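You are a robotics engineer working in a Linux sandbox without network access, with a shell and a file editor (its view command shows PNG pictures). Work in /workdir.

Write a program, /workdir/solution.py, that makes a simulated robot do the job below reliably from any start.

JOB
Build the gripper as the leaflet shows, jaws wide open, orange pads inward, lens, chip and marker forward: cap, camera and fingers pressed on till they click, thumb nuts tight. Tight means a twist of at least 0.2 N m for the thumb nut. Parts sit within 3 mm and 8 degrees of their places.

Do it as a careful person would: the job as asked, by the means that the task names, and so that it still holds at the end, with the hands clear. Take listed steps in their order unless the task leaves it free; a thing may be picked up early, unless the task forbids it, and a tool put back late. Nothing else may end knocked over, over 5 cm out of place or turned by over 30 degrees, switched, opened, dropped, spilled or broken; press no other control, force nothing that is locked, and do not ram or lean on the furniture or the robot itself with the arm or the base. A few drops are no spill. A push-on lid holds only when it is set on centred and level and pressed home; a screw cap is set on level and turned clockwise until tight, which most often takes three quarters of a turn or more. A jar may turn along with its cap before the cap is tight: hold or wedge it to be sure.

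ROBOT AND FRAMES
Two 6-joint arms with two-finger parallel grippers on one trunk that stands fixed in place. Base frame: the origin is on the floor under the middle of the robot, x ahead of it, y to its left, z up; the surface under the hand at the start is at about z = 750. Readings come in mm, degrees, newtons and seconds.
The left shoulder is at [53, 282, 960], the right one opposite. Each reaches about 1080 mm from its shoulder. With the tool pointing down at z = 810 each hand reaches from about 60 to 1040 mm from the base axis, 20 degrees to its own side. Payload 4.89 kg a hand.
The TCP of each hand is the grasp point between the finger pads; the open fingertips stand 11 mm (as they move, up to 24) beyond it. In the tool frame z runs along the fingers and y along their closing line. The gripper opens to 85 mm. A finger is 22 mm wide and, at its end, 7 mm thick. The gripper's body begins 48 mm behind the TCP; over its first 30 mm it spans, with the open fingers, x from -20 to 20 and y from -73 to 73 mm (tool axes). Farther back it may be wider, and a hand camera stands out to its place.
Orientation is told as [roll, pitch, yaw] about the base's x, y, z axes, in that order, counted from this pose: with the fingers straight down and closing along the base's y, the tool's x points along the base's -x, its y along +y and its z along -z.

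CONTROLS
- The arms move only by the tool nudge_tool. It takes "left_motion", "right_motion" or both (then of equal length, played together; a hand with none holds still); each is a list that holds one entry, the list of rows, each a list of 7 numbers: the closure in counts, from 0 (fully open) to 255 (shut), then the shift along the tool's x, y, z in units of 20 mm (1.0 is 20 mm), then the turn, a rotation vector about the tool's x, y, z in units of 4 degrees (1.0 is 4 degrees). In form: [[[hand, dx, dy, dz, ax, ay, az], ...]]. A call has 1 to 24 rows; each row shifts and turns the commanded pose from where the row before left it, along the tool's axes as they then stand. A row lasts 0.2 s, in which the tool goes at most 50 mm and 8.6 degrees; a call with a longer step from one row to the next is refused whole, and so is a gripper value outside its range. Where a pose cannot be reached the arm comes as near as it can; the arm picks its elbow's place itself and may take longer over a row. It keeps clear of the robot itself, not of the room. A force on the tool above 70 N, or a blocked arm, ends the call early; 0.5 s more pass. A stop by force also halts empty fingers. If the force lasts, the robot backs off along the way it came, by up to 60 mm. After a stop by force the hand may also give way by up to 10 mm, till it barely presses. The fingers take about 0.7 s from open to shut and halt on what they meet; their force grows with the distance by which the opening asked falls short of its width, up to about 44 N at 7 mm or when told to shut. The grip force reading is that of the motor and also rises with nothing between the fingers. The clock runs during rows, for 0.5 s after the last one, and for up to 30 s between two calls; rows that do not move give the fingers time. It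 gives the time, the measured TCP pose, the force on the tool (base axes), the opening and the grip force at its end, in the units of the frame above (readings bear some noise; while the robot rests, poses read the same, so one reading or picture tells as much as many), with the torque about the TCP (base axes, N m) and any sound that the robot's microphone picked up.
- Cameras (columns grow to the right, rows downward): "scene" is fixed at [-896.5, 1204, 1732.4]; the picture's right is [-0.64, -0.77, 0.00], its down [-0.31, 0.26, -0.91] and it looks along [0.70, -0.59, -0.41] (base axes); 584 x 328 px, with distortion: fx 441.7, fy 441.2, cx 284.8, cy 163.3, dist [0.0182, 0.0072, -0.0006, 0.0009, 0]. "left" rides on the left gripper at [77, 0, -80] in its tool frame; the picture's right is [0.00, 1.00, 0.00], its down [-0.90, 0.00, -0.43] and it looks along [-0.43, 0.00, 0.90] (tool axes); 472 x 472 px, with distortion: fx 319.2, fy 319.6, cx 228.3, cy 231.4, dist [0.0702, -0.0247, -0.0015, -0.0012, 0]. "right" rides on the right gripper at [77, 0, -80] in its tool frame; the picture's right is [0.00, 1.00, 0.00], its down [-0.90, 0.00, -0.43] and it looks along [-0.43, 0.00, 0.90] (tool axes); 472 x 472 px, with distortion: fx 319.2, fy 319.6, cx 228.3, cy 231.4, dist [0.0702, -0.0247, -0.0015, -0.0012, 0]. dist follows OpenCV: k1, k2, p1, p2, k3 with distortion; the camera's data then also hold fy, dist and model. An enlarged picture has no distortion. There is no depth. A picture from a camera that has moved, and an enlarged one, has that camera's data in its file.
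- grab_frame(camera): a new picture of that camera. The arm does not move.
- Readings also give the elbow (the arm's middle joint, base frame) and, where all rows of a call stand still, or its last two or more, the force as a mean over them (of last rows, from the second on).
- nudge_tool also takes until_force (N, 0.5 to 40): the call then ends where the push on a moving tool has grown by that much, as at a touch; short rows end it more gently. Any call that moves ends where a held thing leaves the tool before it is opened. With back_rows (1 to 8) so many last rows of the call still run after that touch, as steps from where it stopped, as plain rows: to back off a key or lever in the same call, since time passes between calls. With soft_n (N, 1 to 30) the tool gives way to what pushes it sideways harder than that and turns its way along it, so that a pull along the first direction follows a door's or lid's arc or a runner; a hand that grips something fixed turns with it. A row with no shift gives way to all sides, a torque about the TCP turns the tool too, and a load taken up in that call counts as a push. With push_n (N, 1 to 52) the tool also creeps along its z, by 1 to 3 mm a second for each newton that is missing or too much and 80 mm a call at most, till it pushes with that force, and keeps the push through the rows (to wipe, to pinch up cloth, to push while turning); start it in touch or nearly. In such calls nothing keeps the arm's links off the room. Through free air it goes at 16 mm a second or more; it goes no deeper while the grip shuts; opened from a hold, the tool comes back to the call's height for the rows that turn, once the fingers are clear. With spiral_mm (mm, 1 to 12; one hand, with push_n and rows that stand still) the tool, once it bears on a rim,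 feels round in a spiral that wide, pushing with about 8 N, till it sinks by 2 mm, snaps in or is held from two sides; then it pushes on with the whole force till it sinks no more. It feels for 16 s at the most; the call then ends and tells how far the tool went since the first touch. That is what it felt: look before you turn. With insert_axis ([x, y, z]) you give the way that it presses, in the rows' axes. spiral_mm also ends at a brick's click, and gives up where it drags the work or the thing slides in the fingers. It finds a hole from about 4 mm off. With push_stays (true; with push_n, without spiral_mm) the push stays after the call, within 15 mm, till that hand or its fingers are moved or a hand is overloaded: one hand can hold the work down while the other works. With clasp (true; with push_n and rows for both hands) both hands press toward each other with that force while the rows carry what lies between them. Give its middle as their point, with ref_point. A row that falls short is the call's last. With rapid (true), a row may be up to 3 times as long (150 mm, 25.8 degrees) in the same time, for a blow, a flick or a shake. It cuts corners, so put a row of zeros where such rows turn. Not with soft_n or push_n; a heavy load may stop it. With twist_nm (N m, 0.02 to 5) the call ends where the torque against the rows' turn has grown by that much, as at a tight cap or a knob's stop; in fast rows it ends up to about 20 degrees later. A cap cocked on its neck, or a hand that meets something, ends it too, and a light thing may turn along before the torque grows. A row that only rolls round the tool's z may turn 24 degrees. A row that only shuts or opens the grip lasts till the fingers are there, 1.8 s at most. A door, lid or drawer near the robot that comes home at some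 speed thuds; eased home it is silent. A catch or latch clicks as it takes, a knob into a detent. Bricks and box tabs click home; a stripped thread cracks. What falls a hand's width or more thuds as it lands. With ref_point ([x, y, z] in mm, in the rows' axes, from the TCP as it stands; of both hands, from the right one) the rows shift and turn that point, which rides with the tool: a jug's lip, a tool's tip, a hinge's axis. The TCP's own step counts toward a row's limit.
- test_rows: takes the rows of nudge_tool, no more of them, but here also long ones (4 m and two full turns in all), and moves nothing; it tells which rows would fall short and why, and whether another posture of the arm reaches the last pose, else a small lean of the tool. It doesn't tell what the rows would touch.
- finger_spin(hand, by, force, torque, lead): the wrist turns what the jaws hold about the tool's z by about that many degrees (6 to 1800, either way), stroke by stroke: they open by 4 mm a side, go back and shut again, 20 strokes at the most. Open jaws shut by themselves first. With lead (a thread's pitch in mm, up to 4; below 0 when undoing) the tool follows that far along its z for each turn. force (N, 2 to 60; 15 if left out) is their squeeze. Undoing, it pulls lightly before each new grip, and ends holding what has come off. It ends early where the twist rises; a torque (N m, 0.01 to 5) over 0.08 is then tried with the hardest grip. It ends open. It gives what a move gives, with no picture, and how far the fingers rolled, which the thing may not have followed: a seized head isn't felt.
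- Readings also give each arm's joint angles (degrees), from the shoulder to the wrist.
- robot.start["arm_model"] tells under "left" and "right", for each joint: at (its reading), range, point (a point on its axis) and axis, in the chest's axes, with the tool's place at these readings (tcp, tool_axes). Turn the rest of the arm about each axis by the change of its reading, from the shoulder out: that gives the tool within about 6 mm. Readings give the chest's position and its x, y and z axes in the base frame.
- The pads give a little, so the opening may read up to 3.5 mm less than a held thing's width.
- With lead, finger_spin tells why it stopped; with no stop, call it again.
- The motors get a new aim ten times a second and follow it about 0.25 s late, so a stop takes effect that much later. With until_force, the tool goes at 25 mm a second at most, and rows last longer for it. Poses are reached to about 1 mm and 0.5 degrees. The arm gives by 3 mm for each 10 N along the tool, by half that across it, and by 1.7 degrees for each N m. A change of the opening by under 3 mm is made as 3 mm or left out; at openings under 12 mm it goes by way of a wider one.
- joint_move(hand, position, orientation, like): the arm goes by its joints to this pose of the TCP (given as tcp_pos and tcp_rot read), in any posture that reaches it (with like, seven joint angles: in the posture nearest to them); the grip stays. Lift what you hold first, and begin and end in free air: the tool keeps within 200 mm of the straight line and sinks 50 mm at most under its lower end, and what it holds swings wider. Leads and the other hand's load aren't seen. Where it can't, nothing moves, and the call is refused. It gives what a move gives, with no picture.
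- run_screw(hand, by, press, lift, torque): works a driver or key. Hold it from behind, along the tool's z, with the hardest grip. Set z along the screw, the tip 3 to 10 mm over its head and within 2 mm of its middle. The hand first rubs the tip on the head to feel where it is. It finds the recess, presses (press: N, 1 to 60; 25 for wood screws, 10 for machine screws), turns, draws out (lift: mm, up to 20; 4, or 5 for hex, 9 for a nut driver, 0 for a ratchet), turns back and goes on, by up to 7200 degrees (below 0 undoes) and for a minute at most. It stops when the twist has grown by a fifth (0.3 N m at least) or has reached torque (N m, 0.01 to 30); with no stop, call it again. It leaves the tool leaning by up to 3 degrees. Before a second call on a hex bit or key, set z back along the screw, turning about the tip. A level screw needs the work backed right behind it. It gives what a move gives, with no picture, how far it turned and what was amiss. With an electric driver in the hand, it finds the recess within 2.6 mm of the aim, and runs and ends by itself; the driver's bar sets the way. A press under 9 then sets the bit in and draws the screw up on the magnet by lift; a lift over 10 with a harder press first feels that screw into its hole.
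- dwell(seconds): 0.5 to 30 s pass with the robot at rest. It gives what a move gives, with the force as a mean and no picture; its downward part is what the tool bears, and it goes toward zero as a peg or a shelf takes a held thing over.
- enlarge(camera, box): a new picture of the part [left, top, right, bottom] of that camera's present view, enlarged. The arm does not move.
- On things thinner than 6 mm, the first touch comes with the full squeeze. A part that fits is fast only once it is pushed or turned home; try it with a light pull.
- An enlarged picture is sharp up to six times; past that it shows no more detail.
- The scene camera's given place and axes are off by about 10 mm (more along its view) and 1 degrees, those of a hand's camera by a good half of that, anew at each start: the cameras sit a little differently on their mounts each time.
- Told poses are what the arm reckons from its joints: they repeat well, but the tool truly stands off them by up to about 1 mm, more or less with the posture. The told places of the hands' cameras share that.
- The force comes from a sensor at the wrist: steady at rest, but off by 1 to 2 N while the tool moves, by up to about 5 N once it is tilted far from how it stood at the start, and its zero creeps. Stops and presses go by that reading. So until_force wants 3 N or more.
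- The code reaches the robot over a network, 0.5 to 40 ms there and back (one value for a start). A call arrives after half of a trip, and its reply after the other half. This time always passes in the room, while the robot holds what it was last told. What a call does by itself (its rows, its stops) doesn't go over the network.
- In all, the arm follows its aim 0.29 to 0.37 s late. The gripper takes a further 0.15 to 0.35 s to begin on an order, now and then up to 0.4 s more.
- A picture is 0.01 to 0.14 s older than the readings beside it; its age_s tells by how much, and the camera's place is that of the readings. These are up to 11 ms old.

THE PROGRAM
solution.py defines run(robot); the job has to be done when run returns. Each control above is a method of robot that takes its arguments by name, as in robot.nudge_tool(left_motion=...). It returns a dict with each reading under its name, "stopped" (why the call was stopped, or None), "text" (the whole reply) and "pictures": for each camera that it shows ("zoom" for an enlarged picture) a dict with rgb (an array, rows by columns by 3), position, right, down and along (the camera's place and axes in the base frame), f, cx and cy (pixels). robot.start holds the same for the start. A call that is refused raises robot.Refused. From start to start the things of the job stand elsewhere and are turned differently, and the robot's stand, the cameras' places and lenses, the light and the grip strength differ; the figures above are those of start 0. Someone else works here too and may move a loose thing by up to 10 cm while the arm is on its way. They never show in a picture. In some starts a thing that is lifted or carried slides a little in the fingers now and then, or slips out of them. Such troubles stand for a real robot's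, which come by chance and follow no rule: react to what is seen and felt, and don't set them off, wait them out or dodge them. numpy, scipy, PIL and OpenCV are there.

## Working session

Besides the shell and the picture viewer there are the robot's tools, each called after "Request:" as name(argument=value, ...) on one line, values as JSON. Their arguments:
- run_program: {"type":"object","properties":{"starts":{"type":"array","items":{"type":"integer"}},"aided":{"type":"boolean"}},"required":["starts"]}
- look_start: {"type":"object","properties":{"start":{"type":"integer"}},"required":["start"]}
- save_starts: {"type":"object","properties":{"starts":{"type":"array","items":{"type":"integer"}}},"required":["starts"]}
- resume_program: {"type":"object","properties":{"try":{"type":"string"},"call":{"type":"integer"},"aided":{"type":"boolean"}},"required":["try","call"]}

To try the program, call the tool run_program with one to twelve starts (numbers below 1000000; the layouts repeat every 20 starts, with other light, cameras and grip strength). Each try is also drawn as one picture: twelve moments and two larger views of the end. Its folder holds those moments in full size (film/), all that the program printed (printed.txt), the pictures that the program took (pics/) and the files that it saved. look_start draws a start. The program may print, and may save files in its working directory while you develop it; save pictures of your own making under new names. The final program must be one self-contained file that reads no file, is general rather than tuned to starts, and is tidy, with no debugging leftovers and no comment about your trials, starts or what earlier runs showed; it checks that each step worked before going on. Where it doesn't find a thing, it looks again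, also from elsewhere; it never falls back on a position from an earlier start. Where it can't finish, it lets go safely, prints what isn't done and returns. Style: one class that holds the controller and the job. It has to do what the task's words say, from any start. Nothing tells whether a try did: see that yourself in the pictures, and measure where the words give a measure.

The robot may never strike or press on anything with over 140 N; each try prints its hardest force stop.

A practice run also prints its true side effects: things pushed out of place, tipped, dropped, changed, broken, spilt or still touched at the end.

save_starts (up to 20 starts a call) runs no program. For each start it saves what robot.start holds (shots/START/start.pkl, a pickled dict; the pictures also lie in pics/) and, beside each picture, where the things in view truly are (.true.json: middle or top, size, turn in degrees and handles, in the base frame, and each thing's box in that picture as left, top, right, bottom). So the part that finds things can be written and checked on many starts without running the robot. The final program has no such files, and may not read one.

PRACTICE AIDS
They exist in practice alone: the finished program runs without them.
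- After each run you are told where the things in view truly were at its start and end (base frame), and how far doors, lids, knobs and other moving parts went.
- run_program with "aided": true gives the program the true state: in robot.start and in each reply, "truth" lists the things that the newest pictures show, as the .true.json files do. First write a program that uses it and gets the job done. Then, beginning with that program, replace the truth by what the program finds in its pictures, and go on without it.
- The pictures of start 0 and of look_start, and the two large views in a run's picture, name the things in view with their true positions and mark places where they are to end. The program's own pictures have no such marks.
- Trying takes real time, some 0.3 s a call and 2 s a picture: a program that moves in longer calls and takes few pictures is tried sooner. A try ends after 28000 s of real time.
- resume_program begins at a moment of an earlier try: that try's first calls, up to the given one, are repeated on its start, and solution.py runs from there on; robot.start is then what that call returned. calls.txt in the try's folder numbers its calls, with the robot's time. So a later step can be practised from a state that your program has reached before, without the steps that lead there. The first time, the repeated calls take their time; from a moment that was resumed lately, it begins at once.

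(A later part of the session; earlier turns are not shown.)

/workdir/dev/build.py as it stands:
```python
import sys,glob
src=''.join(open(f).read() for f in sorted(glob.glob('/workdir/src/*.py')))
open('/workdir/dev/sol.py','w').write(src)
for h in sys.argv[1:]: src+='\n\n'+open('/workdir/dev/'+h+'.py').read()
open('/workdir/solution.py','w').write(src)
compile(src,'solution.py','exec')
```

```bash
cd /workdir && cat src/e_job.py
```

```text
    def close_views(self, hand, point, radius, side=np.zeros(3)):
        """Three near pictures round a point: one from above and two aslant, from a side if one is given."""
        arm, roll = self.arms[hand], self.posture(hand, self.arms[hand].aim)[0]
        stations = ((0.12, 0), 10 * (radius > 70)), ((0.5, -0.42), 0), ((0.5, 0.42), 0)
        heights = sorted((190, 240, 300), key=lambda height: abs(height - 2.3 * radius))
        handy = sorted((upright(point, yaw) for yaw in range(0, 360, 20)),
                       key=lambda turn: (turn[:3, 0] @ side < 0.6, abs(self.posture(hand, turn)[0] - 0.7 * roll)))
        for spread, height, turn in product((1, 0.5), heights, handy):
            tools = [turn @ pose(height * np.r_[np.multiply(aside, spread), -1]) @ turned('y', lean) @ pose(-arm.mount[:3, 3])
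                     for aside, lean in stations]
            if all(self.free(hand, tool, 20 * spread) for tool in tools):
                views = []
                for tool in tools:
                    self.travel(hand, tool)
                    views.append(self.look(hand, point, radius))
                return views
        raise RuntimeError('there is no room to look from near')

    # -------------------------------------------------------------- surveying the table

    def survey(self):
        """Looks over the table, from other places each time, for the body, the mats and the loose parts."""
        squares = self.scan()
        views = [view for square in squares for view in (square.wide, square.sharp)]
        if self.calibrated:
            self.follow_body(squares, views)
        else:
            self.calibrate(squares, views)
        self.find_mats(squares, views)
        self.take_stock(squares, views)

    def scan(self):
        """Pictures of the whole table from above: for each square a wide one and a sharp one."""
        squares, variant = [], self.scans
        self.scans += 1
        for hand, side, places in (('right', -1, ((500, -450), (740, -450), (740, -225), (500, -225))),
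                                   ('left', 1, ((500, 450), (740, 450), (740, 225), (740, 0), (500, 0), (500, 225)))):
            self.take_turn(hand)
            ways = [upright((0, 0, 0), side * yaw) @ turned('y', 13) for yaw in np.roll((90, 50, 130), -variant)]
            for place in np.add(places, 35 * np.sin([1.6 * variant, 2.4 * variant])):
                tools = [pose(np.r_[place, height] - apply(way, MOUNT[:3, 3])) @ way for height in (1230, 1170) for way in ways]
                for tool in [tool for tool in tools if self.free(hand, tool, 15)][:1]:
                    self.travel(hand, tool)
                    squares.append(Record(place=place, wide=self.look(hand), sharp=self.look(hand, (*place, TABLE + 10), 165)))
        return squares

    def calibrate(self, squares, views):
        """Finds the leaflet's board and the body, and on the body how the two cameras truly sit."""
        front = []
        for y in 110, 0, -110:
            self.travel('left', upright((520, y, 1150), 0) @ turned('y', -15))
            front.append(self.look('left'))
        for hand, arm in self.arms.items():
            arm.white = table_colour([square.sharp for square in squares if square.sharp.hand == hand])
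        for view in views:
            view.white = self.arms[view.hand].white
        self.fixtures = leaflet_board(front)
        body = self.built['body'] = body_among(squares)
        found = {hand: self.calibrate_on(hand, body) for hand in HANDS}
        centre = np.r_[np.mean([one.place[:2, 3] for one in found.values()], axis=0), TABLE]
        body.place = pose(centre, found['left'].place[:3, :3])
        for hand, arm in self.arms.items():
            bias, offset = found[hand].errors
            arm.shift = centre - found[hand].place[:3, 3]
            arm.mount, arm.told, arm.bias = pose(-offset) @ found[hand].mount, pose(-offset) @ MOUNT, bias - arm.shift
            self.track(hand, anew=True)
        for view in views + front:
            view.pose = pose(self.arms[view.hand].shift) @ view.tool @ found[view.hand].mount
        self.fixtures, self.calibrated = leaflet_board(front), True

    def calibrate_on(self, hand, body):
        """A camera's pose on its hand and the body's place, from pictures of the body all round."""
        side, centre = 1 if hand == 'left' else -1, middle_of(body)
        self.take_turn(hand)
        views = []
        for yaw, tilt in (130, 0), (90, 10), (60, 22), (10, -18), (0, 0), (-50, -15):
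            for away, less in product((220, 260, 300), (1, 0.5, 0)):
                turn = upright((0, 0, 0), side * yaw) @ turned('y', tilt * less)
                tool = pose(centre - apply(turn @ MOUNT, away * UP)) @ turn
                if self.free(hand, tool, 35):
                    self.travel(hand, tool)
                    views.append(self.look(hand, centre, 100))
                    break
        found = calibration(views, body.form, body.place) if len(views) > 3 else None
        if not found or found.score < 0.45:
            raise RuntimeError('the %s camera could not be calibrated on the body' % hand)
        found.errors = reading_errors(views)
        self.note('calibrated', hand, found.score, change(MOUNT, found.mount), *found.errors)
        return found

    def move_built(self, place):
        """Takes the body, with all that is built on it, to stand at a place."""
        moved = place @ inverse(self.built['body'].place)
        for thing in self.built.values():
            thing.place = moved @ thing.place

    def follow_body(self, squares, views):
        """Finds the body again. If it is not where it was, it is sought all round that place."""
        body = self.built['body']
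        was, parts = body.place, [part for part in self.built.values() if part is not body]
        above = min(squares, key=lambda square: np.linalg.norm(square.place - was[:2, 3])).wide

        def sought(place):
            self.move_built(place)
            return slid([above], body.form, place, np.mgrid[-120:121:3, -120:121:3, :1].reshape(3, -1).T, parts)

        def fitted(place):
            self.move_built(place)
            return refine(sharpest(views, middle_of(body)), body.form, place, (4, 3, 2, 1.2, 0.7, 0.4), parts,
                          trust=(10, 10, 0.3, 0.1, 0.1, 10), play=0.4, limit=1200)

        fits = [fitted(was)]
        if fits[0].score < 0.5:
            rough = sorted((sought(was @ turned('z', yaw)) for yaw in range(-48, 49, 3)), key=lambda fit: -fit.score)
            fits += [fitted(fit.place) for fit in rough[:6]]
        best = max(fits, key=lambda fit: fit.score)
        self.note('body again', [round(f.score, 2) for f in fits], change(was, best.place))
        self.move_built(best.place if best.score > 0.35 else was)

    def find_mats(self, squares, views):
        plans = [ground_plan(square.wide, (*square.place, TABLE + 8), 330) for square in squares if 150 < abs(square.place[1]) < 300]
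        mats = []
        for fit in find('mat', plans, views, tries=8) + self.named('mat'):
            if fit.merit > 0.35 and all(overlap(fit, mat) < 0.05 for mat in mats):
                mats.append(fit)
        if len(mats) < 2:
            raise RuntimeError('the mats are not in sight')
        self.fixtures = [thing for thing in self.fixtures if thing.name != 'mat'] + mats

    def likelihood(self, point):
        """How likely a part is to lie at a point: less so far from the mats."""
        beyond = min(np.abs(apply(inverse(mat.place), point)[:2]).max() for mat in self.named('mat')) - 150
        return 1 / (1 + (max(0, beyond) / 150) ** 2)

    def take_stock(self, squares, views):
        """Finds the parts that are not yet built in, and the camera's stand. Weak finds and unknown spots are kept as leads."""
        plans = [ground_plan(square.sharp, (*square.place, TABLE + 15), 175) for square in squares]
        mats, fits = self.named('mat'), []
        wanted = self.wanted() + Counter(stand=1 - len(self.named('stand')))
        for name in sorted(wanted, key=lambda name: -kind(name).form.radius):
            taken = [fit for fit in fits if fit.merit > 0.4] + [self.built['body']] + self.named('leaflet')
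            fits += find(name, plans, views, mats, tries=4 + 4 * wanted[name], taken=taken, wanted=wanted[name])
        self.loose, self.leads = [], []
        for fit in fits:
            fit.merit *= self.likelihood(middle_of(fit))
        for fit in sorted(fits, key=lambda fit: -fit.merit * fit.form.radius ** 0.3):
            others = [thing for thing in self.hiders() if thing.name not in ('stand', 'rails')]
            same = [other for other in self.leads + self.named('stand') if other.name == fit.name]
            if fit.merit < 0.06 or any(overlap(fit, other) > 0.4 for other in others + same):
                continue
            if wanted[fit.name] > 0 and fit.merit > 0.28:
                wanted[fit.name] -= 1
                (self.fixtures if fit.name == 'stand' else self.loose).append(fit)
            else:
                self.leads.append(fit)
        self.enter_rails()
        known = [thing for thing in self.hiders() if getattr(thing, 'merit', 1) > 0.35]
        self.strays = strays(views, known, mats, (640, 0), (310, 650))
        for stray in self.strays:
            stray.merit *= self.likelihood(stray.point)
        self.note('stock', ' '.join('%s%.0f' % (t.name[:3], 100 * t.merit) for t in self.loose), '|', [(*s.point[:2].astype(int).tolist(), round(float(s.merit), 2)) for s in self.strays if s.merit > 0.3])

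    def enter_rails(self):
        """Enters the rails in which the two plates stand at first, for they stay on the mat."""
        for part in self.loose:
            rails, known = Record(name='rails', form=rails_shape(), place=part.place), self.named('rails')
            if part.name in PLATES and angle(part.place[:3, 2], UP) < 10 and all(overlap(rails, other) < 0.1 for other in known):
                self.fixtures.append(rails)

    def wanted(self):
        return Counter(todo.name for todo in STEPS if todo.label not in self.built)

    # -------------------------------------------------------------- finding one part

    def candidates(self, name):
        """Where a part of a kind may be, the likeliest first: the parts that were found, then leads and unknown spots."""
        form, mats = kind(name).form, self.named('mat')
        spots = [Record(name=name, form=form, place=rested(form, pose(stray.point), mats), merit=stray.merit / 2) for stray in self.strays]
        leads = []
        for lead in sorted([lead for lead in self.leads if lead.name == name] + spots, key=lambda lead: self.failures(lead) - lead.merit):
            if all(overlap(lead, other) < 0.3 for other in leads + self.named(name)):
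                leads.append(lead)
        return sorted(self.named(name), key=lambda part: (self.failures(part), angle(part.place[:3, 2], UP) // 30, -part.merit)) + leads[:6]

    def failures(self, part):
        """How often a part has been looked for in vain at its place."""
        return sum(other.name == part.name and overlap(other, part) > 0.3 for other in self.refuted)

    def identified(self, views, name, places, hiders, mats=None):
        """The best fit of a loose part to near pictures, begun from these places. A poor one is begun anew, tipped every way."""
        form = kind(name).form

        def fitted(place, widths=(2, 1.2)):
            fit = appraised(views, name, place, widths + (0.8, 0.4, 0.25, 0.2), hiders, mats, trust=(5, 12))
            fit.merit /= 1 + (intrusion(fit, self.built.values()) / 0.06) ** 2
            return fit

        best = best_of(map(fitted, places))
        for tip in 20, 35, 10:
            if 0.12 < best.merit < 0.5:
                tipped = [nudged(best.place, np.r_[0, 0, 0, np.radians(tip) * np.array(axis)], middle_of(best)) for axis in AXES]
                shifts = np.mgrid[-12:13:2, -12:13:2, -12:13:3].reshape(3, -1).T
                best = best_of([best] + [fitted(slid(views, form, place, shifts, hiders).place, (4, 3, 2, 1.2)) for place in tipped])
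        return likeliest(best, fitted)

    def perched(self, part):
        """Whether a part lies on something else than the table or a mat."""
        return height_over_floor(apply(part.place, part.form.edges.point), self.named('mat')) > 10

    def inspect(self, hand, part):
        """A loose part as it is seen from near, or None if it is not there."""
        name, point, mats = part.name, middle_of(part), self.named('mat')
        radius = max(50, part.form.radius + 25)
        views = self.close_views(hand, point, radius)
        doubles = [other for other in self.loose + self.named('stand') if overlap(part, other) > 0.4]
        hiders = [other for other in self.hiders() if all(other is not double for double in doubles)]
        if self.perched(part):
            best = self.identified(views, name, [part.place], hiders)
        else:
            fits = find(name, [ground_plan(views[0], point, radius + 20)], views, mats, 25, 10, hiders)[:3] + [part]
            best = self.identified(views, name, [fit.place for fit in fits], hiders, mats)
            if best.merit < 0.5:
                fits = fallen(name, views, point, radius + 20, (4,), hiders)[:3] + [tried_out(name, views, middle_of(best), mats, hiders)]
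                best = self.identified(views, name, [fit.place for fit in fits + [best]], hiders, mats)
        self.note('inspect', name, part.merit, best.merit, middle_of(best), angle(best.place[:3, 2], UP), 'floor', height_over_floor(apply(best.place, best.form.edges.point), mats), views=views, items=[best])
        return best if best.merit > 0.34 else None

    def on_body(self, todo):
        """The part for a step, as a list, if it has fallen on the body or was left unfinished in its seat."""
        body, hiders = self.built['body'], self.hiders()
        views = self.close_views(self.hand_for(body), apply(body.place, 50 * UP), 120)
        self.see_carrier(views, todo)
        fits = fallen(todo.name, views, middle_of(body), 140, (4, 22, 42, 62), hiders)
        places = [fit.place for fit in fits if intrusion(fit, self.built.values()) < 0.2][:12]
        places += [lifted(self.seat(todo), height) for height in np.arange(0, todo.entry + 2, 4)]
        best = self.identified(views, todo.name, places, hiders)
        self.note('on body', best.merit, middle_of(best), views=views, items=[best])
        return [best] if best.merit > 0.28 else []

    def locate(self, todo, part=None):
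        """A loose part for a step, seen from near, and the hand on its side: the one that is given, else the likeliest."""
        name = todo.name
        mislaid = self.scans > 1 and sum(other.merit > 0.45 for other in self.named(name)) < self.wanted()[name]
        for part in [part] if part else (self.on_body(todo) if mislaid else []) + self.candidates(name):
            hand = self.hand_for(part)
            self.set_jaws(hand, 85)
< truncated lines 248-501 >
...ol, limit=600)

        fit = fitted(was, (2,), (2, 0.4, 0.6, 0.8, 4, 0.8))
        if fit.merit < 0.3 or gap(was, fit.place, load.form.middle)[0] > 1.7:
            self.note('  load?', round(fit.merit, 2), change(load.place, inverse(view.tool) @ fit.place, load.form.middle))
            fit.merit -= 0.03
            fit = best_of([fit] + [fitted(lifted(was, -slide), (3, 2), (2, 0.4, 3, 0.8, 10, 0.8)) for slide in (2, 6)])
        if fit.merit < 0.35:
            starts = [pose(view.tool[:3, :3] @ (x, 0, z)) @ was for x in (-12, -6, 0, 6, 12) for z in (0, 6, 12)]
            fit.merit += 0.1
            fit = best_of([fit] + [fitted(place, (3, 2), (3, 0.4, 3, 0.8, 10, 0.8)) for place in starts])
        self.note('  load', round(fit.merit, 2), change(load.place, inverse(view.tool) @ fit.place, load.form.middle), views=[view], items=[fit])
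        if fit.merit < 0.25:
            raise RuntimeError('the %s is not where it was gripped' % load.name)
        load.place = inverse(view.tool) @ fit.place

    def let_go(self, hand, opening):
        """Opens the fingers a little and draws them back; the part that they held, where it was left."""
        arm, part = self.arms[hand], self.held(hand)
        self.set_jaws(hand, opening)
        arm.load = None
        self.move(hand, drawn_back(arm.aim, 15), drawn_back(arm.aim, 50), pace=15)
        return part

    def put_down(self, hand, put):
        """Lowers the held part on a mat as planned, allowing for how it sits in the hand, and lets it go."""
        load = self.arms[hand].load
        goal = put.tool @ load.place
        self.lift(hand)
        self.travel(hand, lifted(put.tool, 30))
        self.see_load(hand, self.look(hand, middle_of(self.held(hand)), load.form.radius + 15))
        tool = nearest(load.name, goal, put.tool @ load.place) @ inverse(load.place)
        for height, pace, force in (18, 5, 8), (4, 5, 5), (-11, 2, 3):
            if not self.move(hand, lifted(tool, height), pace=pace, until_force=force, rest=0):
                break
        self.note('  put', change(tool, self.tool(hand)), bool(self.reply['stopped']), self.reply[hand + '_ft_force'])
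        self.loose.append(self.let_go(hand, put.opening))
        return self.loose[-1]

    def see_carrier(self, views, todo, hiders=()):
        """Puts right the places of the body and of the part that carries a seat, from pictures."""
        body, carrier = self.built['body'], self.built[todo.carrier]
        fit = refine(views, body.form, body.place, (2, 1.5, 0.8, 0.4, 0.2), self.hiders(body) + list(hiders),
                     trust=(2, 2, 0.5, 0.15, 0.15, 0.5), play=0.05, limit=2500)
        self.note('  base', round(fit.score, 2), change(body.place, fit.place, (0, 0, 50)), views=views, items=[Record(form=body.form, place=fit.place)])
        if fit.score < 0.3:
            raise RuntimeError('the body is not where it was')
        self.move_built(fit.place)
        if carrier is not body:
            fit = refine(views, carrier.form, carrier.place, (1.5, 1, 0.6, 0.3, 0.2), self.hiders(carrier) + list(hiders),
                         trust=(1.5, 1.5, 0.1, 0.3, 0.3, 1.5), play=0.05, limit=1200)
            self.note('  carrier', round(fit.score, 2), change(carrier.place, fit.place), views=views, items=[Record(form=carrier.form, place=fit.place)])
            carrier.place = fit.place

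    def home(self, hand, todo):
        """The tool's pose with the held part in its seat."""
        return nearest(todo.name, self.seat(todo), self.held(hand).place) @ inverse(self.arms[hand].load.place)

    def above_home(self, hand, todo):
        return (self.tool(hand) - self.home(hand, todo))[2, 3]

    def line_up(self, hand, todo, height):
        """Brings the held part to a height straight over its seat."""
        for _ in range(3):
            held = self.held(hand)
            view = self.look(hand, (middle_of(held) + self.seat(todo)[:3, 3]) / 2, max(55, held.form.radius + 20))
            self.see_carrier([view], todo, [held])
            self.see_load(hand, view)
            goal = lifted(self.home(hand, todo), height)
            self.note('  correct', change(view.tool, goal))
            if tilt_of(goal) > 15 or room_for(self.home(hand, todo), self.width(hand), self.things()) < -1 - todo.early:
                raise RuntimeError('the %s has shifted too far in the fingers' % todo.name)
            self.carry(hand, goal, pace=5, until_force=8)
            if max(gap(view.tool, goal)) < 2.5:
                return

    def lower_in(self, hand, todo, put):
        """Sets the held part into its seat, as far as it goes lightly."""
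        arm, hover = self.arms[hand], todo.entry + 6
        start = lifted(put.tool, hover - todo.early)
        self.travel(hand, next((lifted(start, up) for up in range(10, 90, 10) if self.free(hand, lifted(start, up), 10)), lifted(start, 90)))
        self.carry(hand, start, pace=6, until_force=6)
        for spiral in 2.5, 2.5, 4:
            self.line_up(hand, todo, hover)
            home = self.home(hand, todo)
            self.move(hand, lifted(home, todo.early or -2), pace=3, until_force=6, rest=0)
            self.note('  down', round(self.above_home(hand, todo), 2), bool(self.reply['stopped']), self.reply[hand + '_ft_force'])
            if self.holds(hand) and self.above_home(hand, todo) > todo.short + 1.5:
                self.wait(hand, push_n=10, spiral_mm=spiral, insert_axis=(-UP @ arm.aim[:3, :3]).tolist())
                self.note('  spiral', change(home, self.tool(hand)), self.reply['stopped'], self.reply.get('heard'), self.reply[hand + '_ft_force'])
            if not self.holds(hand):
                raise RuntimeError('the %s slipped out of the fingers' % todo.label)
            if self.clicked or self.above_home(hand, todo) < todo.short + 2:
                return
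            self.move(hand, lifted(home, hover), pace=6, until_force=14)
        raise RuntimeError('the %s does not go in' % todo.label)

    def press_home(self, hand, todo):
        """Presses the held part down, harder and harder, until it clicks. Without a click it has to stand a light pull."""
        self.set_jaws(hand, 0)
        for force in 15, 22, 30, 38, 45:
            if not self.clicked:
                self.wait(hand, 5, push_n=force)
                self.note('  press', force, self.above_home(hand, todo), self.reply['stopped'], self.reply[hand + '_ft_force'], self.reply.get('heard'))
        self.wait(hand, 6, push_n=2)
        self.note('  eased', self.above_home(hand, todo), self.reply[hand + '_ft_force'], self.clicked)
        if not self.clicked and self.move(hand, lifted(self.arms[hand].aim, 5), pace=1, until_force=6):
            raise RuntimeError('the %s does not click in' % todo.label)

    def twist(self, hand, degrees):
        """Turns the tool clockwise by a little; the torque against that turn which it then bears at rest."""
        self.play(hand, [self.arms[hand].aim @ turned('z', degrees)] * 4)
        return self.reply[hand + '_moment'][2]

    def screw_down(self, hand, todo):
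        """Turns the held nut down its stud, stroke by stroke, until it stands the twist that counts as tight."""
        arm, width, turned_by = self.arms[hand], self.arms[hand].load.width, 0
        top = np.r_[self.seat(todo)[:2, 3], self.tool(hand)[2, 3]]
        for _ in range(16):
            before = self.posture(hand, arm.aim)[0]
            running = self.roll(hand, max(10, 155 - before), push_n=4, twist_nm=0.12)
            turned_by += self.posture(hand, arm.aim)[0] - before
            self.note('  run', turned_by, self.tool(hand)[:3, 3] - top, running, self.reply[hand + '_moment'], self.reply[hand + '_ft_force'], self.width(hand))
            if not self.holds(hand):
                raise RuntimeError('the %s slipped out of the fingers' % todo.label)
            self.set_jaws(hand, width + 8)
            level = aligning(arm.aim[:3, 2], -UP) @ arm.aim
            self.move(hand, pose(top - UP * min(turned_by / 360, 6), level[:3, :3]))
            self.roll(hand, -155 - self.posture(hand, arm.aim)[0])
            if not running and self.tighten(hand):
                return
            self.set_jaws(hand, width - 8)
        raise RuntimeError('the %s does not get tight' % todo.label)

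    def tighten(self, hand):
        """Grips the nut hard and turns it on bit by bit; whether it has stood well over 0.2 N m."""
        slack, most = self.twist(hand, 0), 0
        self.set_jaws(hand, 0)
        for _ in range(20):
            if most < 0.3:
                most = max(most, self.twist(hand, 3) - slack)
                self.note('  tighten', slack, self.reply[hand + '_moment'], self.posture(hand, self.arms[hand].aim)[0], self.reply[hand + '_finger_force'], self.reply.get('heard'))
        return most > 0.24

    # -------------------------------------------------------------- the job

    def in_seat(self, todo, part):
        off, turn = mismatch(part.name, part.place, self.seat(todo))
        return off < 2.5 and turn < 6

    def insert(self, hand, todo, put):
        """Puts the held part in its seat, unless it is there already, makes it fast and lets it go."""
        self.clicked = False
        if not self.in_seat(todo, self.held(hand)):
            self.lift(hand)
            self.lower_in(hand, todo, put)
        if todo.click:
            self.press_home(hand, todo)
        if todo.name == 'nut':
            self.screw_down(hand, todo)
        part = self.built[todo.label] = self.let_go(hand, put.opening)
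        part.place = nearest(part.name, self.seat(todo), part.place)

    def build_in(self, todo):
        """Takes a loose part to its seat, by way of a mat where it has to be gripped anew; the hand that did it."""
        part = None
        for moves in range(8):
            part, hand = self.locate(todo, part)
            plan = self.plan(hand, part, todo, moves)
            if not plan:
                self.shove(hand, part)
                continue
            self.note('plan', hand, plan.final, 'cost', plan.grasp.cost, plan.pick.cost, plan.put.cost, 'tilt', tilt_of(plan.pick.tool), tilt_of(plan.put.tool), 'w', plan.grasp.width, plan.pick.opening)
            self.shunned += [plan.pick.tool, plan.put.tool]
            self.grip(hand, part, plan)
            part = self.insert(hand, todo, plan.put) if plan.final else self.put_down(hand, plan.put)
            del self.shunned[-2:]
            if plan.final:
                return hand
        raise RuntimeError('no grasp of the %s serves at its seat' % todo.label)

    def seen_in_seat(self, todo, views):
        """Whether pictures show a part that has been built in where it belongs, and the right way round."""
        part = self.built[todo.label]
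        part.place = nearest(part.name, self.seat(todo), part.place)

        def fitted(place):
            return appraised(views, part.name, place, (2, 1.2, 0.6, 0.3, 0.2), self.hiders(part), trust=(3, 4), play=0.1, limit=1000)

        fit = fitted(part.place)
        if todo.label not in self.done:
            fit = likeliest(fit, fitted, favour=1.35)
        self.note('CHECK', todo.label, round(fit.merit, 2), change(inverse(self.built['body'].place) @ nearest(part.name, self.seat(todo), fit.place), inverse(self.built['body'].place) @ fit.place, part.form.middle), views=views, items=[fit])
        return fit.merit > 0.25 and self.in_seat(todo, fit)

    def check(self, hand, todo):
        """Looks at a part in its seat from near. If it does not sit right, it counts as loose again."""
        part = self.built[todo.label]
        front = -self.built['body'].place[:3, 1] * (part.name in PLATES)
        views = self.close_views(hand, middle_of(part), max(55, part.form.radius + 20), front)
        self.see_carrier(views, todo)
        if not self.seen_in_seat(todo, views):
            del self.built[todo.label]
            raise RuntimeError('the %s does not sit right' % todo.label)
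        self.done.add(todo.label)

    def clear(self, hand):
        """Parks a hand. What it still holds goes back to the table or, failing that, is set down where it is."""
        arm = self.arms[hand]
        self.wait(hand, 5)
        if self.holds(hand):
            if arm.load.refuge and self.move(hand, lifted(arm.aim, 40), pace=5, until_force=14):
                self.travel(hand, lifted(arm.load.refuge.pop(), 30))
            self.move(hand, lifted(arm.aim, TABLE - arm.aim[2, 3]), pace=3, until_force=4)
            self.loose.append(self.let_go(hand, arm.load.width + 8))
        elif arm.aim[2, 3] < TABLE + 200:
            self.note('  clear', hand, arm.load and 'DROPPED ' + arm.load.name, arm.aim[:3, 3])
            self.move(hand, drawn_back(arm.aim, 50), pace=15)
        arm.load = None
        self.park(hand)

    def install(self, todo):
        """Builds one part in and checks it. After a trouble it clears the hands and looks over the table anew."""
        for _ in range(10):
            try:
                if not self.oriented:
                    for hand in HANDS:
                        self.clear(hand)
                    self.survey()
                    self.oriented = True
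                if todo.label in self.built:
                    self.check(self.hand_for(self.built[todo.label]), todo)
                else:
                    self.check(self.build_in(todo), todo)
                return True
            except self.troubles as trouble:
                print('Trouble with the %s: %s' % (todo.label, trouble))
                self.note('TROUBLE', repr(trouble))
                self.oriented = False
        return False

    def review(self):
        """Looks over the finished gripper; a part on its outside that seems amiss has to be checked again."""
        body = self.built['body']
        views = self.close_views(self.hand_for(body), apply(body.place, 75 * UP), 115)
        self.see_carrier(views, STEPS[0])
        for todo in STEPS:
            self.built[todo.label].place = nearest(todo.name, self.seat(todo), self.built[todo.label].place)
        self.done -= {todo.label for todo in STEPS if todo.name in EXPOSED and not self.seen_in_seat(todo, views)}

    def finish(self, action, *arguments):
        """One of the last actions, whose trouble is told but does not keep the others from being done."""
        try:
            action(*arguments)
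        except self.troubles as trouble:
            print('Trouble at the end: %s' % trouble)

    def build(self):
        if all(self.install(todo) for todo in STEPS):
            self.finish(self.review)
            all(todo.label in self.done or self.install(todo) for todo in STEPS)
        for hand in HANDS * 2:
            self.finish(self.clear, hand)
        missing = [todo.label for todo in STEPS if todo.label not in self.done]
        print('Not done: %s.' % ', '.join(missing) if missing else 'The gripper is built.')


def run(robot):
    Assembler(robot).build()
```

```bash
cd /workdir && python3 dev/build.py rec h_steps && tail -30 solution.py && df -h /workdir | tail -1 && du -sh runs
```

```text
def forms():
    if not FORMS:
        FORMS.update({n:kind(n).form for n in list(HOLDS)+['body','stand','mat']}); FORMS['rails']=rails_shape()
    return FORMS
class PK(pickle.Pickler):
    def persistent_id(s,o):
        if isinstance(o,Record): return next((n for n,f in forms().items() if f is o),None)
class UPK(pickle.Unpickler):
    def persistent_load(s,n): return forms()[n]
def snapshot(A):
    d={k:v for k,v in A.__dict__.items() if k not in('robot',)}; d['reply']={k:v for k,v in A.reply.items() if k!='pictures'}
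    d['arms']={h:Record(**{**a.__dict__,'lens':{**a.lens,'rgb':np.zeros((472,0,0))}}) for h,a in A.arms.items()}
    with open('state_%d.pkl'%A.robot.n,'wb') as f: PK(f).dump(d)
_locate=Assembler.locate
def locate(self,*a,**k):
    snapshot(self); log('@%d'%self.robot.n); return _locate(self,*a,**k)
Assembler.locate=locate


_install=Assembler.install
def install(self,todo):
    log('=====',todo.label,self.robot.n,self.robot.clock,'cpu %.0f'%time.process_time()); return _install(self,todo)
Assembler.install=install
def run(robot):
    R=Rec(robot); A=Assembler(R)
    try: A.build()
    except Exception:
        log(traceback.format_exc()[-1500:]); print('CRASH',traceback.format_exc()[-300:])
    import resource
    log('END',R.clock,'rss',resource.getrusage(resource.RUSAGE_SELF).ru_maxrss//1024); print('t',R.clock)
/dev/vda        252G   12G   70G  15% /
11G	runs
```

Request:
run_program(starts=[300,301,304,305,306,308,316,318])

```text
start 300: the program ran to its end; ended at 1761 s after 1022 calls; force stops 0; side effects: none; picture: runs/021_start300/film.png
truly, at the start (base frame, mm): gripper body middle [601.0, -92.0, 789.0], turned -150.0 degrees; gear motor middle [534.0, 244.0, 780.0], turned 178.0 degrees; pinion gear middle [527.0, 175.0, 764.0], turned -8.0 degrees; gear rack middle [619.0, 338.0, 771.0], turned -121.0 degrees; guide roller middle [688.0, 312.0, 764.0], turned 37.0 degrees; cover strip middle [520.0, -342.0, 762.0], turned 129.0 degrees; rubber fingertip middle [694.0, -539.0, 761.0], turned -173.0 degrees; gear rack middle [655.0, 97.0, 774.0], turned -2.0 degrees; guide roller middle [699.0, 236.0, 764.0], turned -94.0 degrees; cover strip middle [640.0, -357.0, 763.0], turned -90.0 degrees; rubber fingertip middle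 [708.0, -424.0, 774.0], turned 92.0 degrees; marker tile middle [680.0, -460.0, 785.0], turned -90.0 degrees; driver card middle [738.0, -460.0, 785.0], turned -90.0 degrees; shaft cap middle [783.0, 303.0, 757.0], turned 153.0 degrees; thumb nut middle [583.0, 148.0, 765.0], turned -106.0 degrees; gripper finger middle [735.0, -280.0, 769.0], turned 41.0 degrees
truly, at the end (base frame, mm): gripper body middle [601.0, -92.0, 789.0], turned -150.0 degrees; gear motor middle [600.0, -90.0, 794.0], turned 120.0 degrees; pinion gear middle [600.0, -90.0, 802.0], turned -59.0 degrees; gear rack middle [622.0, -66.0, 812.0], turned 30.0 degrees; cover strip middle [618.0, -122.0, 814.0], turned -150.0 degrees; rubber fingertip middle [554.0, -116.0, 876.0], turned -151.0 degrees; gear rack middle [579.0, -113.0, 812.0], turned -151.0 degrees; cover strip middle [582.0, -57.0, 814.0], turned 30.0 degrees; rubber fingertip middle [647.0, -63.0, 876.0], turned 30.0 degrees; marker tile middle [611.0, -20.0, 797.0], turned -150.0 degrees; driver card middle [532.0, -63.0, 797.0], turned -150.0 degrees; shaft cap middle [600.0, -90.0, 815.0], turned 99.0 degrees; thumb nut middle [582.0, -58.0, 826.0], turned -154.0 degrees; gripper finger middle [549.0, -119.0, 844.0], turned -151.0 degrees; thumb nut middle [618.0, -122.0, 826.0], turned -139.0 degrees; gripper finger middle [652.0, -60.0, 844.0], turned 30.0 degrees
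Trouble with the rear cover: the right hand was stopped on its way: stopped in row 4 (right hand): the held thing left the tool; the commanded pose is now the measured one
Trouble with the left fingertip: the tip cannot be reached
Trouble with the right fingertip: the tip cannot be reached
The gripper is built.
t 1761.4

start 301: the program ran to its end; ended at 1518 s after 960 calls; force stops 0; side effects: none; picture: runs/021_start301/film.png
truly, at the start (base frame, mm): gripper body middle [584.0, 59.0, 789.0], turned -141.0 degrees; gear motor middle [476.0, 474.0, 772.0], turned -75.0 degrees; pinion gear middle [540.0, 386.0, 764.0], turned -97.0 degrees; gear rack middle [593.0, 382.0, 774.0], turned -89.0 degrees; guide roller middle [659.0, 470.0, 756.0], turned -83.0 degrees; cover strip middle [518.0, -192.0, 763.0], turned -90.0 degrees; rubber fingertip middle [488.0, -331.0, 774.0], turned -14.0 degrees; gear rack middle [596.0, 260.0, 774.0], turned -89.0 degrees; guide roller middle [535.0, 296.0, 764.0], turned 106.0 degrees; cover strip middle [576.0, -192.0, 763.0], turned -90.0 degrees; rubber fingertip middle [591.0, -339.0, 774.0], turned -35.0 degrees; marker tile middle [630.0, -310.0, 785.0], turned -90.0 degrees; driver card middle [688.0, -310.0, 785.0], turned -90.0 degrees; shaft cap middle [469.0, 420.0, 765.0], turned -23.0 degrees; thumb nut middle [684.0, 395.0, 765.0], turned 127.0 degrees; gripper finger middle [463.0, -120.0, 765.0], turned -27.0 degrees
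truly, at the end (base frame, mm): gripper body middle [584.0, 59.0, 789.0], turned -141.0 degrees; gear motor middle [582.0, 61.0, 794.0], turned -140.0 degrees; pinion gear middle [582.0, 61.0, 802.0], turned -140.0 degrees; gear rack middle [565.0, 35.0, 812.0], turned -140.0 degrees; cover strip middle [559.0, 89.0, 814.0], turned -141.0 degrees; rubber fingertip middle [540.0, 27.0, 876.0], turned -140.0 degrees; gear rack middle [599.0, 87.0, 812.0], turned 39.0 degrees; cover strip middle [606.0, 32.0, 814.0], turned -141.0 degrees; rubber fingertip middle [623.0, 94.0, 876.0], turned 39.0 degrees; marker tile middle [583.0, 132.0, 797.0], turned -141.0 degrees; driver card middle [512.0, 76.0, 797.0], turned -141.0 degrees; shaft cap middle [582.0, 61.0, 815.0], turned -74.0 degrees; thumb nut middle [559.0, 89.0, 826.0], turned 71.0 degrees; gripper finger middle [536.0, 23.0, 844.0], turned -140.0 degrees; thumb nut middle [605.0, 32.0, 826.0], turned 177.0 degrees; gripper finger middle [628.0, 98.0, 844.0], turned 39.0 degrees
Trouble with the rear rack: the left hand was stopped on its way: stopped in row 5 (left hand): the held thing left the tool; the commanded pose is now the measured one
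Trouble with the left finger: the left finger does not go in
Trouble with the right finger: the right hand was stopped on its way: stopped in row 5 (right hand): the held thing left the tool; the commanded pose is now the measured one
The gripper is built.
t 1518.4

start 304: the program ran to its end; ended at 1564 s after 925 calls; force stops 0; side effects: none; picture: runs/021_start304/film.png
truly, at the start (base frame, mm): gripper body middle [692.0, -110.0, 789.0], turned 120.0 degrees; gear motor middle [642.0, 278.0, 780.0], turned -60.0 degrees; pinion gear middle [630.0, 190.0, 764.0], turned -80.0 degrees; gear rack middle [706.0, 253.0, 774.0], turned -90.0 degrees; guide roller middle [756.0, 197.0, 764.0], turned -137.0 degrees; cover strip middle [597.0, -387.0, 763.0], turned 92.0 degrees; rubber fingertip middle [728.0, -526.0, 766.0], turned -119.0 degrees; gear rack middle [706.0, 131.0, 774.0], turned -90.0 degrees; guide roller middle [750.0, 296.0, 764.0], turned -32.0 degrees; cover strip middle [646.0, -399.0, 763.0], turned 94.0 degrees; rubber fingertip middle [692.0, -457.0, 774.0], turned -87.0 degrees; marker tile middle [730.0, -460.0, 785.0], turned -90.0 degrees; driver card middle [788.0, -460.0, 785.0], turned -90.0 degrees; shaft cap middle [661.0, 90.0, 765.0], turned -172.0 degrees; thumb nut middle [789.0, 241.0, 765.0], turned -8.0 degrees; gripper finger middle [830.0, -376.0, 766.0], turned 164.0 degrees
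truly, at the end (base frame, mm): gripper body middle [692.0, -110.0, 789.0], turned 120.0 degrees; gear motor middle [694.0, -109.0, 794.0], turned -60.0 degrees; gear rack middle [717.0, -130.0, 812.0], turned -60.0 degrees; cover strip middle [663.0, -128.0, 814.0], turned 120.0 degrees; rubber fingertip middle [668.0, -64.0, 876.0], turned 120.0 degrees; gear rack middle [671.0, -89.0, 812.0], turned 120.0 degrees; cover strip middle [727.0, -90.0, 814.0], turned 120.0 degrees; rubber fingertip middle [721.0, -155.0, 876.0], turned -60.0 degrees; marker tile middle [765.0, -120.0, 797.0], turned 121.0 degrees; driver card middle [721.0, -41.0, 797.0], turned 120.0 degrees; shaft cap middle [694.0, -109.0, 815.0], turned -137.0 degrees; thumb nut middle [663.0, -127.0, 826.0], turned -50.0 degrees; gripper finger middle [665.0, -58.0, 844.0], turned 120.0 degrees; thumb nut middle [726.0, -90.0, 826.0], turned -119.0 degrees; gripper finger middle [724.0, -160.0, 844.0], turned -60.0 degrees; wrist camera middle [643.0, -139.0, 824.0], turned 120.0 degrees
Trouble with the front cover: the fingers missed the cover
Trouble with the left fingertip: the tip cannot be reached
The gripper is built.
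t 1564.0

start 305: the program ran to its end; ended at 1202 s after 753 calls; force stops 0; side effects: none; picture: runs/021_start305/film.png
truly, at the start (base frame, mm): gripper body middle [536.0, -42.0, 789.0], turned -165.0 degrees; gear motor middle [483.0, 304.0, 780.0], turned 172.0 degrees; pinion gear middle [611.0, 270.0, 764.0], turned 47.0 degrees; gear rack middle [597.0, 368.0, 770.0], turned -154.0 degrees; guide roller middle [584.0, 189.0, 764.0], turned -71.0 degrees; cover strip middle [472.0, -313.0, 761.0], turned -98.0 degrees; rubber fingertip middle [673.0, -225.0, 774.0], turned -8.0 degrees; gear rack middle [552.0, 117.0, 774.0], turned 11.0 degrees; guide roller middle [479.0, 257.0, 764.0], turned -63.0 degrees; cover strip middle [613.0, -310.0, 763.0], turned -4.0 degrees; rubber fingertip middle [548.0, -436.0, 774.0], turned -146.0 degrees; marker tile middle [630.0, -410.0, 785.0], turned -90.0 degrees; driver card middle [688.0, -410.0, 785.0], turned -90.0 degrees; shaft cap middle [472.0, 214.0, 765.0], turned -13.0 degrees; thumb nut middle [664.0, 188.0, 765.0], turned -102.0 degrees; gripper finger middle [720.0, -335.0, 769.0], turned 148.0 degrees
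truly, at the end (base frame, mm): gripper body middle [536.0, -43.0, 789.0], turned -165.0 degrees; gear motor middle [536.0, -39.0, 794.0], turned 105.0 degrees; pinion gear middle [536.0, -40.0, 802.0], turned 16.0 degrees; gear rack middle [562.0, -23.0, 812.0], turned 15.0 degrees; guide roller middle [526.0, -4.0, 802.0], turned -85.0 degrees; cover strip middle [526.0, -4.0, 814.0], turned -165.0 degrees; rubber fingertip middle [587.0, -27.0, 876.0], turned 15.0 degrees; gear rack middle [510.0, -57.0, 812.0], turned -165.0 degrees; cover strip middle [546.0, -75.0, 814.0], turned 15.0 degrees; rubber fingertip middle [485.0, -53.0, 876.0], turned -165.0 degrees; marker tile middle [566.0, 25.0, 797.0], turned -165.0 degrees; driver card middle [478.0, 3.0, 797.0], turned -166.0 degrees; shaft cap middle [536.0, -39.0, 815.0], turned -60.0 degrees; thumb nut middle [526.0, -4.0, 826.0], turned -143.0 degrees; gripper finger middle [478.0, -55.0, 844.0], turned -165.0 degrees; thumb nut middle [545.0, -75.0, 826.0], turned 136.0 degrees
The gripper is built.
t 1201.8

start 306: the program ran to its end; ended at 2055 s after 1156 calls; force stops 0; side effects: none; picture: runs/021_start306/film.png
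truly, at the start (base frame, mm): gripper body middle [564.0, 32.0, 789.0], turned 12.0 degrees; gear motor middle [447.0, 469.0, 779.0], turned 162.0 degrees; pinion gear middle [451.0, 353.0, 764.0], turned 27.0 degrees; gear rack middle [543.0, 431.0, 774.0], turned -72.0 degrees; guide roller middle [504.0, 357.0, 764.0], turned 14.0 degrees; cover strip middle [621.0, -368.0, 760.0], turned -11.0 degrees; rubber fingertip middle [442.0, -228.0, 774.0], turned 29.0 degrees; gear rack middle [553.0, 286.0, 774.0], turned -88.0 degrees; guide roller middle [625.0, 388.0, 764.0], turned -88.0 degrees; cover strip middle [520.0, -192.0, 763.0], turned -87.0 degrees; rubber fingertip middle [608.0, -202.0, 774.0], turned 113.0 degrees; marker tile middle [580.0, -307.0, 785.0], turned -87.0 degrees; driver card middle [638.0, -304.0, 785.0], turned -87.0 degrees; shaft cap middle [437.0, 263.0, 765.0], turned 153.0 degrees; thumb nut middle [641.0, 341.0, 765.0], turned -124.0 degrees; gripper finger middle [640.0, -144.0, 769.0], turned 75.0 degrees
truly, at the end (base frame, mm): gripper body middle [564.0, 32.0, 789.0], turned 12.0 degrees; gear motor middle [564.0, 30.0, 794.0], turned 12.0 degrees; pinion gear middle [564.0, 30.0, 802.0], turned 13.0 degrees; gear rack middle [536.0, 13.0, 812.0], turned -168.0 degrees; cover strip middle [557.0, 66.0, 814.0], turned 12.0 degrees; rubber fingertip middle [616.0, 40.0, 876.0], turned 11.0 degrees; gear rack middle [591.0, 45.0, 812.0], turned 11.0 degrees; cover strip middle [572.0, -7.0, 814.0], turned -169.0 degrees; rubber fingertip middle [511.0, 18.0, 877.0], turned -168.0 degrees; marker tile middle [531.0, -33.0, 797.0], turned 12.0 degrees; shaft cap middle [564.0, 30.0, 815.0], turned 100.0 degrees; thumb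 nut middle [557.0, 65.0, 826.0], turned 178.0 degrees; gripper finger middle [622.0, 41.0, 844.0], turned 11.0 degrees; thumb nut middle [572.0, -7.0, 826.0], turned -142.0 degrees; gripper finger middle [505.0, 17.0, 845.0], turned -168.0 degrees; wrist camera middle [552.0, 88.0, 824.0], turned 12.0 degrees
Trouble with the pinion: the left hand was stopped on its way: stopped in row 10 (left hand): the held thing left the tool; the commanded pose is now the measured one
Trouble with the pinion: the left hand was stopped on its way: stopped in row 4 (left hand): the held thing left the tool; the commanded pose is now the measured one
Trouble with the front rack: the left hand was stopped on its way: stopped in row 7 (left hand): the held thing left the tool; the commanded pose is now the measured one
Trouble with the rear rack: the left hand was stopped on its way: stopped in row 11 (left hand): the held thing left the tool; the commanded pose is now the measured one
Trouble with the left fingertip: the left hand was stopped on its way: None
Trouble with the left fingertip: the left fingertip does not go in
The gripper is built.
t 2055.2

start 308: the program ran to its end; ended at 1320 s after 820 calls; force stops 0; side effects: none; picture: runs/021_start308/film.png
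truly, at the start (base frame, mm): gripper body middle [561.0, -116.0, 789.0], turned -94.0 degrees; gear motor middle [576.0, 241.0, 780.0], turned 66.0 degrees; pinion gear middle [693.0, 162.0, 764.0], turned -106.0 degrees; gear rack middle [541.0, 169.0, 774.0], turned -165.0 degrees; guide roller middle [651.0, 247.0, 764.0], turned 25.0 degrees; cover strip middle [472.0, -306.0, 762.0], turned 4.0 degrees; rubber fingertip middle [484.0, -535.0, 760.0], turned -102.0 degrees; gear rack middle [614.0, 54.0, 772.0], turned 103.0 degrees; guide roller middle [469.0, 286.0, 758.0], turned 92.0 degrees; cover strip middle [576.0, -342.0, 763.0], turned -90.0 degrees; rubber fingertip middle [553.0, -450.0, 774.0], turned 138.0 degrees; marker tile middle [630.0, -460.0, 785.0], turned -90.0 degrees; driver card middle [688.0, -460.0, 785.0], turned -90.0 degrees; shaft cap middle [492.0, 45.0, 757.0], turned -142.0 degrees; thumb nut middle [706.0, 317.0, 761.0], turned -67.0 degrees; gripper finger middle [733.0, -323.0, 761.0], turned -168.0 degrees
truly, at the end (base frame, mm): gripper body middle [561.0, -116.0, 789.0], turned -95.0 degrees; gear motor middle [558.0, -116.0, 794.0], turned 86.0 degrees; pinion gear middle [558.0, -116.0, 802.0], turned -90.0 degrees; gear rack middle [566.0, -145.0, 812.0], turned -94.0 degrees; guide roller middle [522.0, -113.0, 802.0], turned -37.0 degrees; cover strip middle [596.0, -119.0, 814.0], turned 86.0 degrees; rubber fingertip middle [555.0, -167.0, 876.0], turned -95.0 degrees; gear rack middle [551.0, -86.0, 812.0], turned 85.0 degrees; cover strip middle [522.0, -113.0, 814.0], turned 85.0 degrees; rubber fingertip middle [562.0, -64.0, 876.0], turned 85.0 degrees; marker tile middle [508.0, -67.0, 797.0],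 turned -95.0 degrees; driver card middle [499.0, -156.0, 797.0], turned -95.0 degrees; shaft cap middle [558.0, -116.0, 815.0], turned -92.0 degrees; thumb nut middle [595.0, -119.0, 826.0], turned 136.0 degrees; gripper finger middle [555.0, -174.0, 844.0], turned -94.0 degrees; thumb nut middle [522.0, -113.0, 826.0], turned 4.0 degrees
The gripper is built.
t 1320.3

start 316: the program ran to its end; ended at 1317 s after 837 calls; force stops 0; side effects: none; picture: runs/021_start316/film.png
truly, at the start (base frame, mm): gripper body middle [598.0, 18.0, 789.0], turned 17.0 degrees; gear motor middle [546.0, 401.0, 780.0], turned -119.0 degrees; pinion gear middle [539.0, 303.0, 764.0], turned -85.0 degrees; gear rack middle [669.0, 330.0, 774.0], turned 80.0 degrees; guide roller middle [620.0, 413.0, 760.0], turned -161.0 degrees; cover strip middle [526.0, -400.0, 762.0], turned -74.0 degrees; rubber fingertip middle [494.0, -176.0, 761.0], turned 110.0 degrees; gear rack middle [634.0, 220.0, 774.0], turned -99.0 degrees; guide roller middle [626.0, 354.0, 764.0], turned -158.0 degrees; cover strip middle [626.0, -242.0, 763.0], turned -90.0 degrees; rubber fingertip middle [709.0, -384.0, 774.0], turned 178.0 degrees; marker tile middle [680.0, -360.0, 785.0], turned -90.0 degrees; driver card middle [738.0, -360.0, 785.0], turned -90.0 degrees; shaft cap middle [761.0, 178.0, 760.0], turned -101.0 degrees; thumb nut middle [734.0, 381.0, 765.0], turned 39.0 degrees; gripper finger middle [518.0, -277.0, 765.0], turned -163.0 degrees
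truly, at the end (base frame, mm): gripper body middle [598.0, 18.0, 789.0], turned 17.0 degrees; gear motor middle [599.0, 16.0, 794.0], turned -163.0 degrees; pinion gear middle [599.0, 16.0, 802.0], turned -163.0 degrees; gear rack middle [572.0, -3.0, 812.0], turned -163.0 degrees; cover strip middle [588.0, 51.0, 814.0], turned 17.0 degrees; rubber fingertip middle [649.0, 31.0, 876.0], turned 17.0 degrees; gear rack middle [625.0, 33.0, 812.0], turned 17.0 degrees; cover strip middle [610.0, -19.0, 814.0], turned -164.0 degrees; rubber fingertip middle [547.0, 0.0, 876.0], turned -163.0 degrees; marker tile middle [571.0, -50.0, 797.0], turned 17.0 degrees; driver card middle [658.0, -25.0, 797.0], turned 17.0 degrees; shaft cap middle [599.0, 16.0, 815.0], turned 51.0 degrees; thumb nut middle [588.0, 51.0, 826.0], turned -16.0 degrees; gripper finger middle [656.0, 33.0, 844.0], turned 17.0 degrees; thumb nut middle [609.0, -20.0, 826.0], turned -154.0 degrees; gripper finger middle [541.0, -2.0, 844.0], turned -163.0 degrees
The gripper is built.
t 1317.1

start 318: the program ran to its end; ended at 1444 s after 841 calls; force stops 0; side effects: none; picture: runs/021_start318/film.png
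truly, at the start (base frame, mm): gripper body middle [475.0, -102.0, 789.0], turned 89.0 degrees; gear motor middle [425.0, 307.0, 780.0], turned -115.0 degrees; pinion gear middle [388.0, 198.0, 764.0], turned -133.0 degrees; gear rack middle [613.0, 230.0, 774.0], turned 167.0 degrees; guide roller middle [521.0, 203.0, 764.0], turned 141.0 degrees; cover strip middle [398.0, -271.0, 763.0], turned -51.0 degrees; rubber fingertip middle [514.0, -306.0, 774.0], turned -158.0 degrees; gear rack middle [432.0, 113.0, 774.0], turned 161.0 degrees; guide roller middle [549.0, 321.0, 758.0], turned -177.0 degrees; cover strip middle [476.0, -427.0, 763.0], turned -101.0 degrees; rubber fingertip middle [575.0, -389.0, 774.0], turned -176.0 degrees; marker tile middle [520.0, -460.0, 785.0], turned -97.0 degrees; driver card middle [578.0, -467.0, 785.0], turned -97.0 degrees; shaft cap middle [597.0, 56.0, 757.0], turned 1.0 degrees; thumb nut middle [582.0, 170.0, 765.0], turned -90.0 degrees; gripper finger middle [633.0, -413.0, 763.0], turned -158.0 degrees
truly, at the end (base frame, mm): gripper body middle [475.0, -102.0, 789.0], turned 89.0 degrees; gear motor middle [477.0, -102.0, 794.0], turned 179.0 degrees; pinion gear middle [477.0, -102.0, 802.0], turned -92.0 degrees; gear rack middle [486.0, -133.0, 812.0], turned -91.0 degrees; cover strip middle [440.0, -101.0, 814.0], turned 88.0 degrees; rubber fingertip middle [476.0, -155.0, 876.0], turned -92.0 degrees; gear rack middle [468.0, -72.0, 812.0], turned 88.0 degrees; cover strip middle [515.0, -103.0, 814.0], turned 89.0 degrees; rubber fingertip middle [479.0, -49.0, 876.0], turned 89.0 degrees; marker tile middle [532.0, -149.0, 797.0], turned 88.0 degrees; driver card middle [535.0, -59.0, 797.0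], turned 89.0 degrees; shaft cap middle [477.0, -102.0, 815.0], turned 80.0 degrees; thumb nut middle [514.0, -103.0, 826.0], turned -133.0 degrees; gripper finger middle [479.0, -42.0, 844.0], turned 88.0 degrees; thumb nut middle [441.0, -101.0, 826.0], turned -125.0 degrees; gripper finger middle [476.0, -162.0, 844.0], turned -91.0 degrees
Trouble with the driver card: the right hand was stopped on its way: stopped in row 16 (right hand): the held thing left the tool; the commanded pose is now the measured one
The gripper is built.
t 1443.6
```

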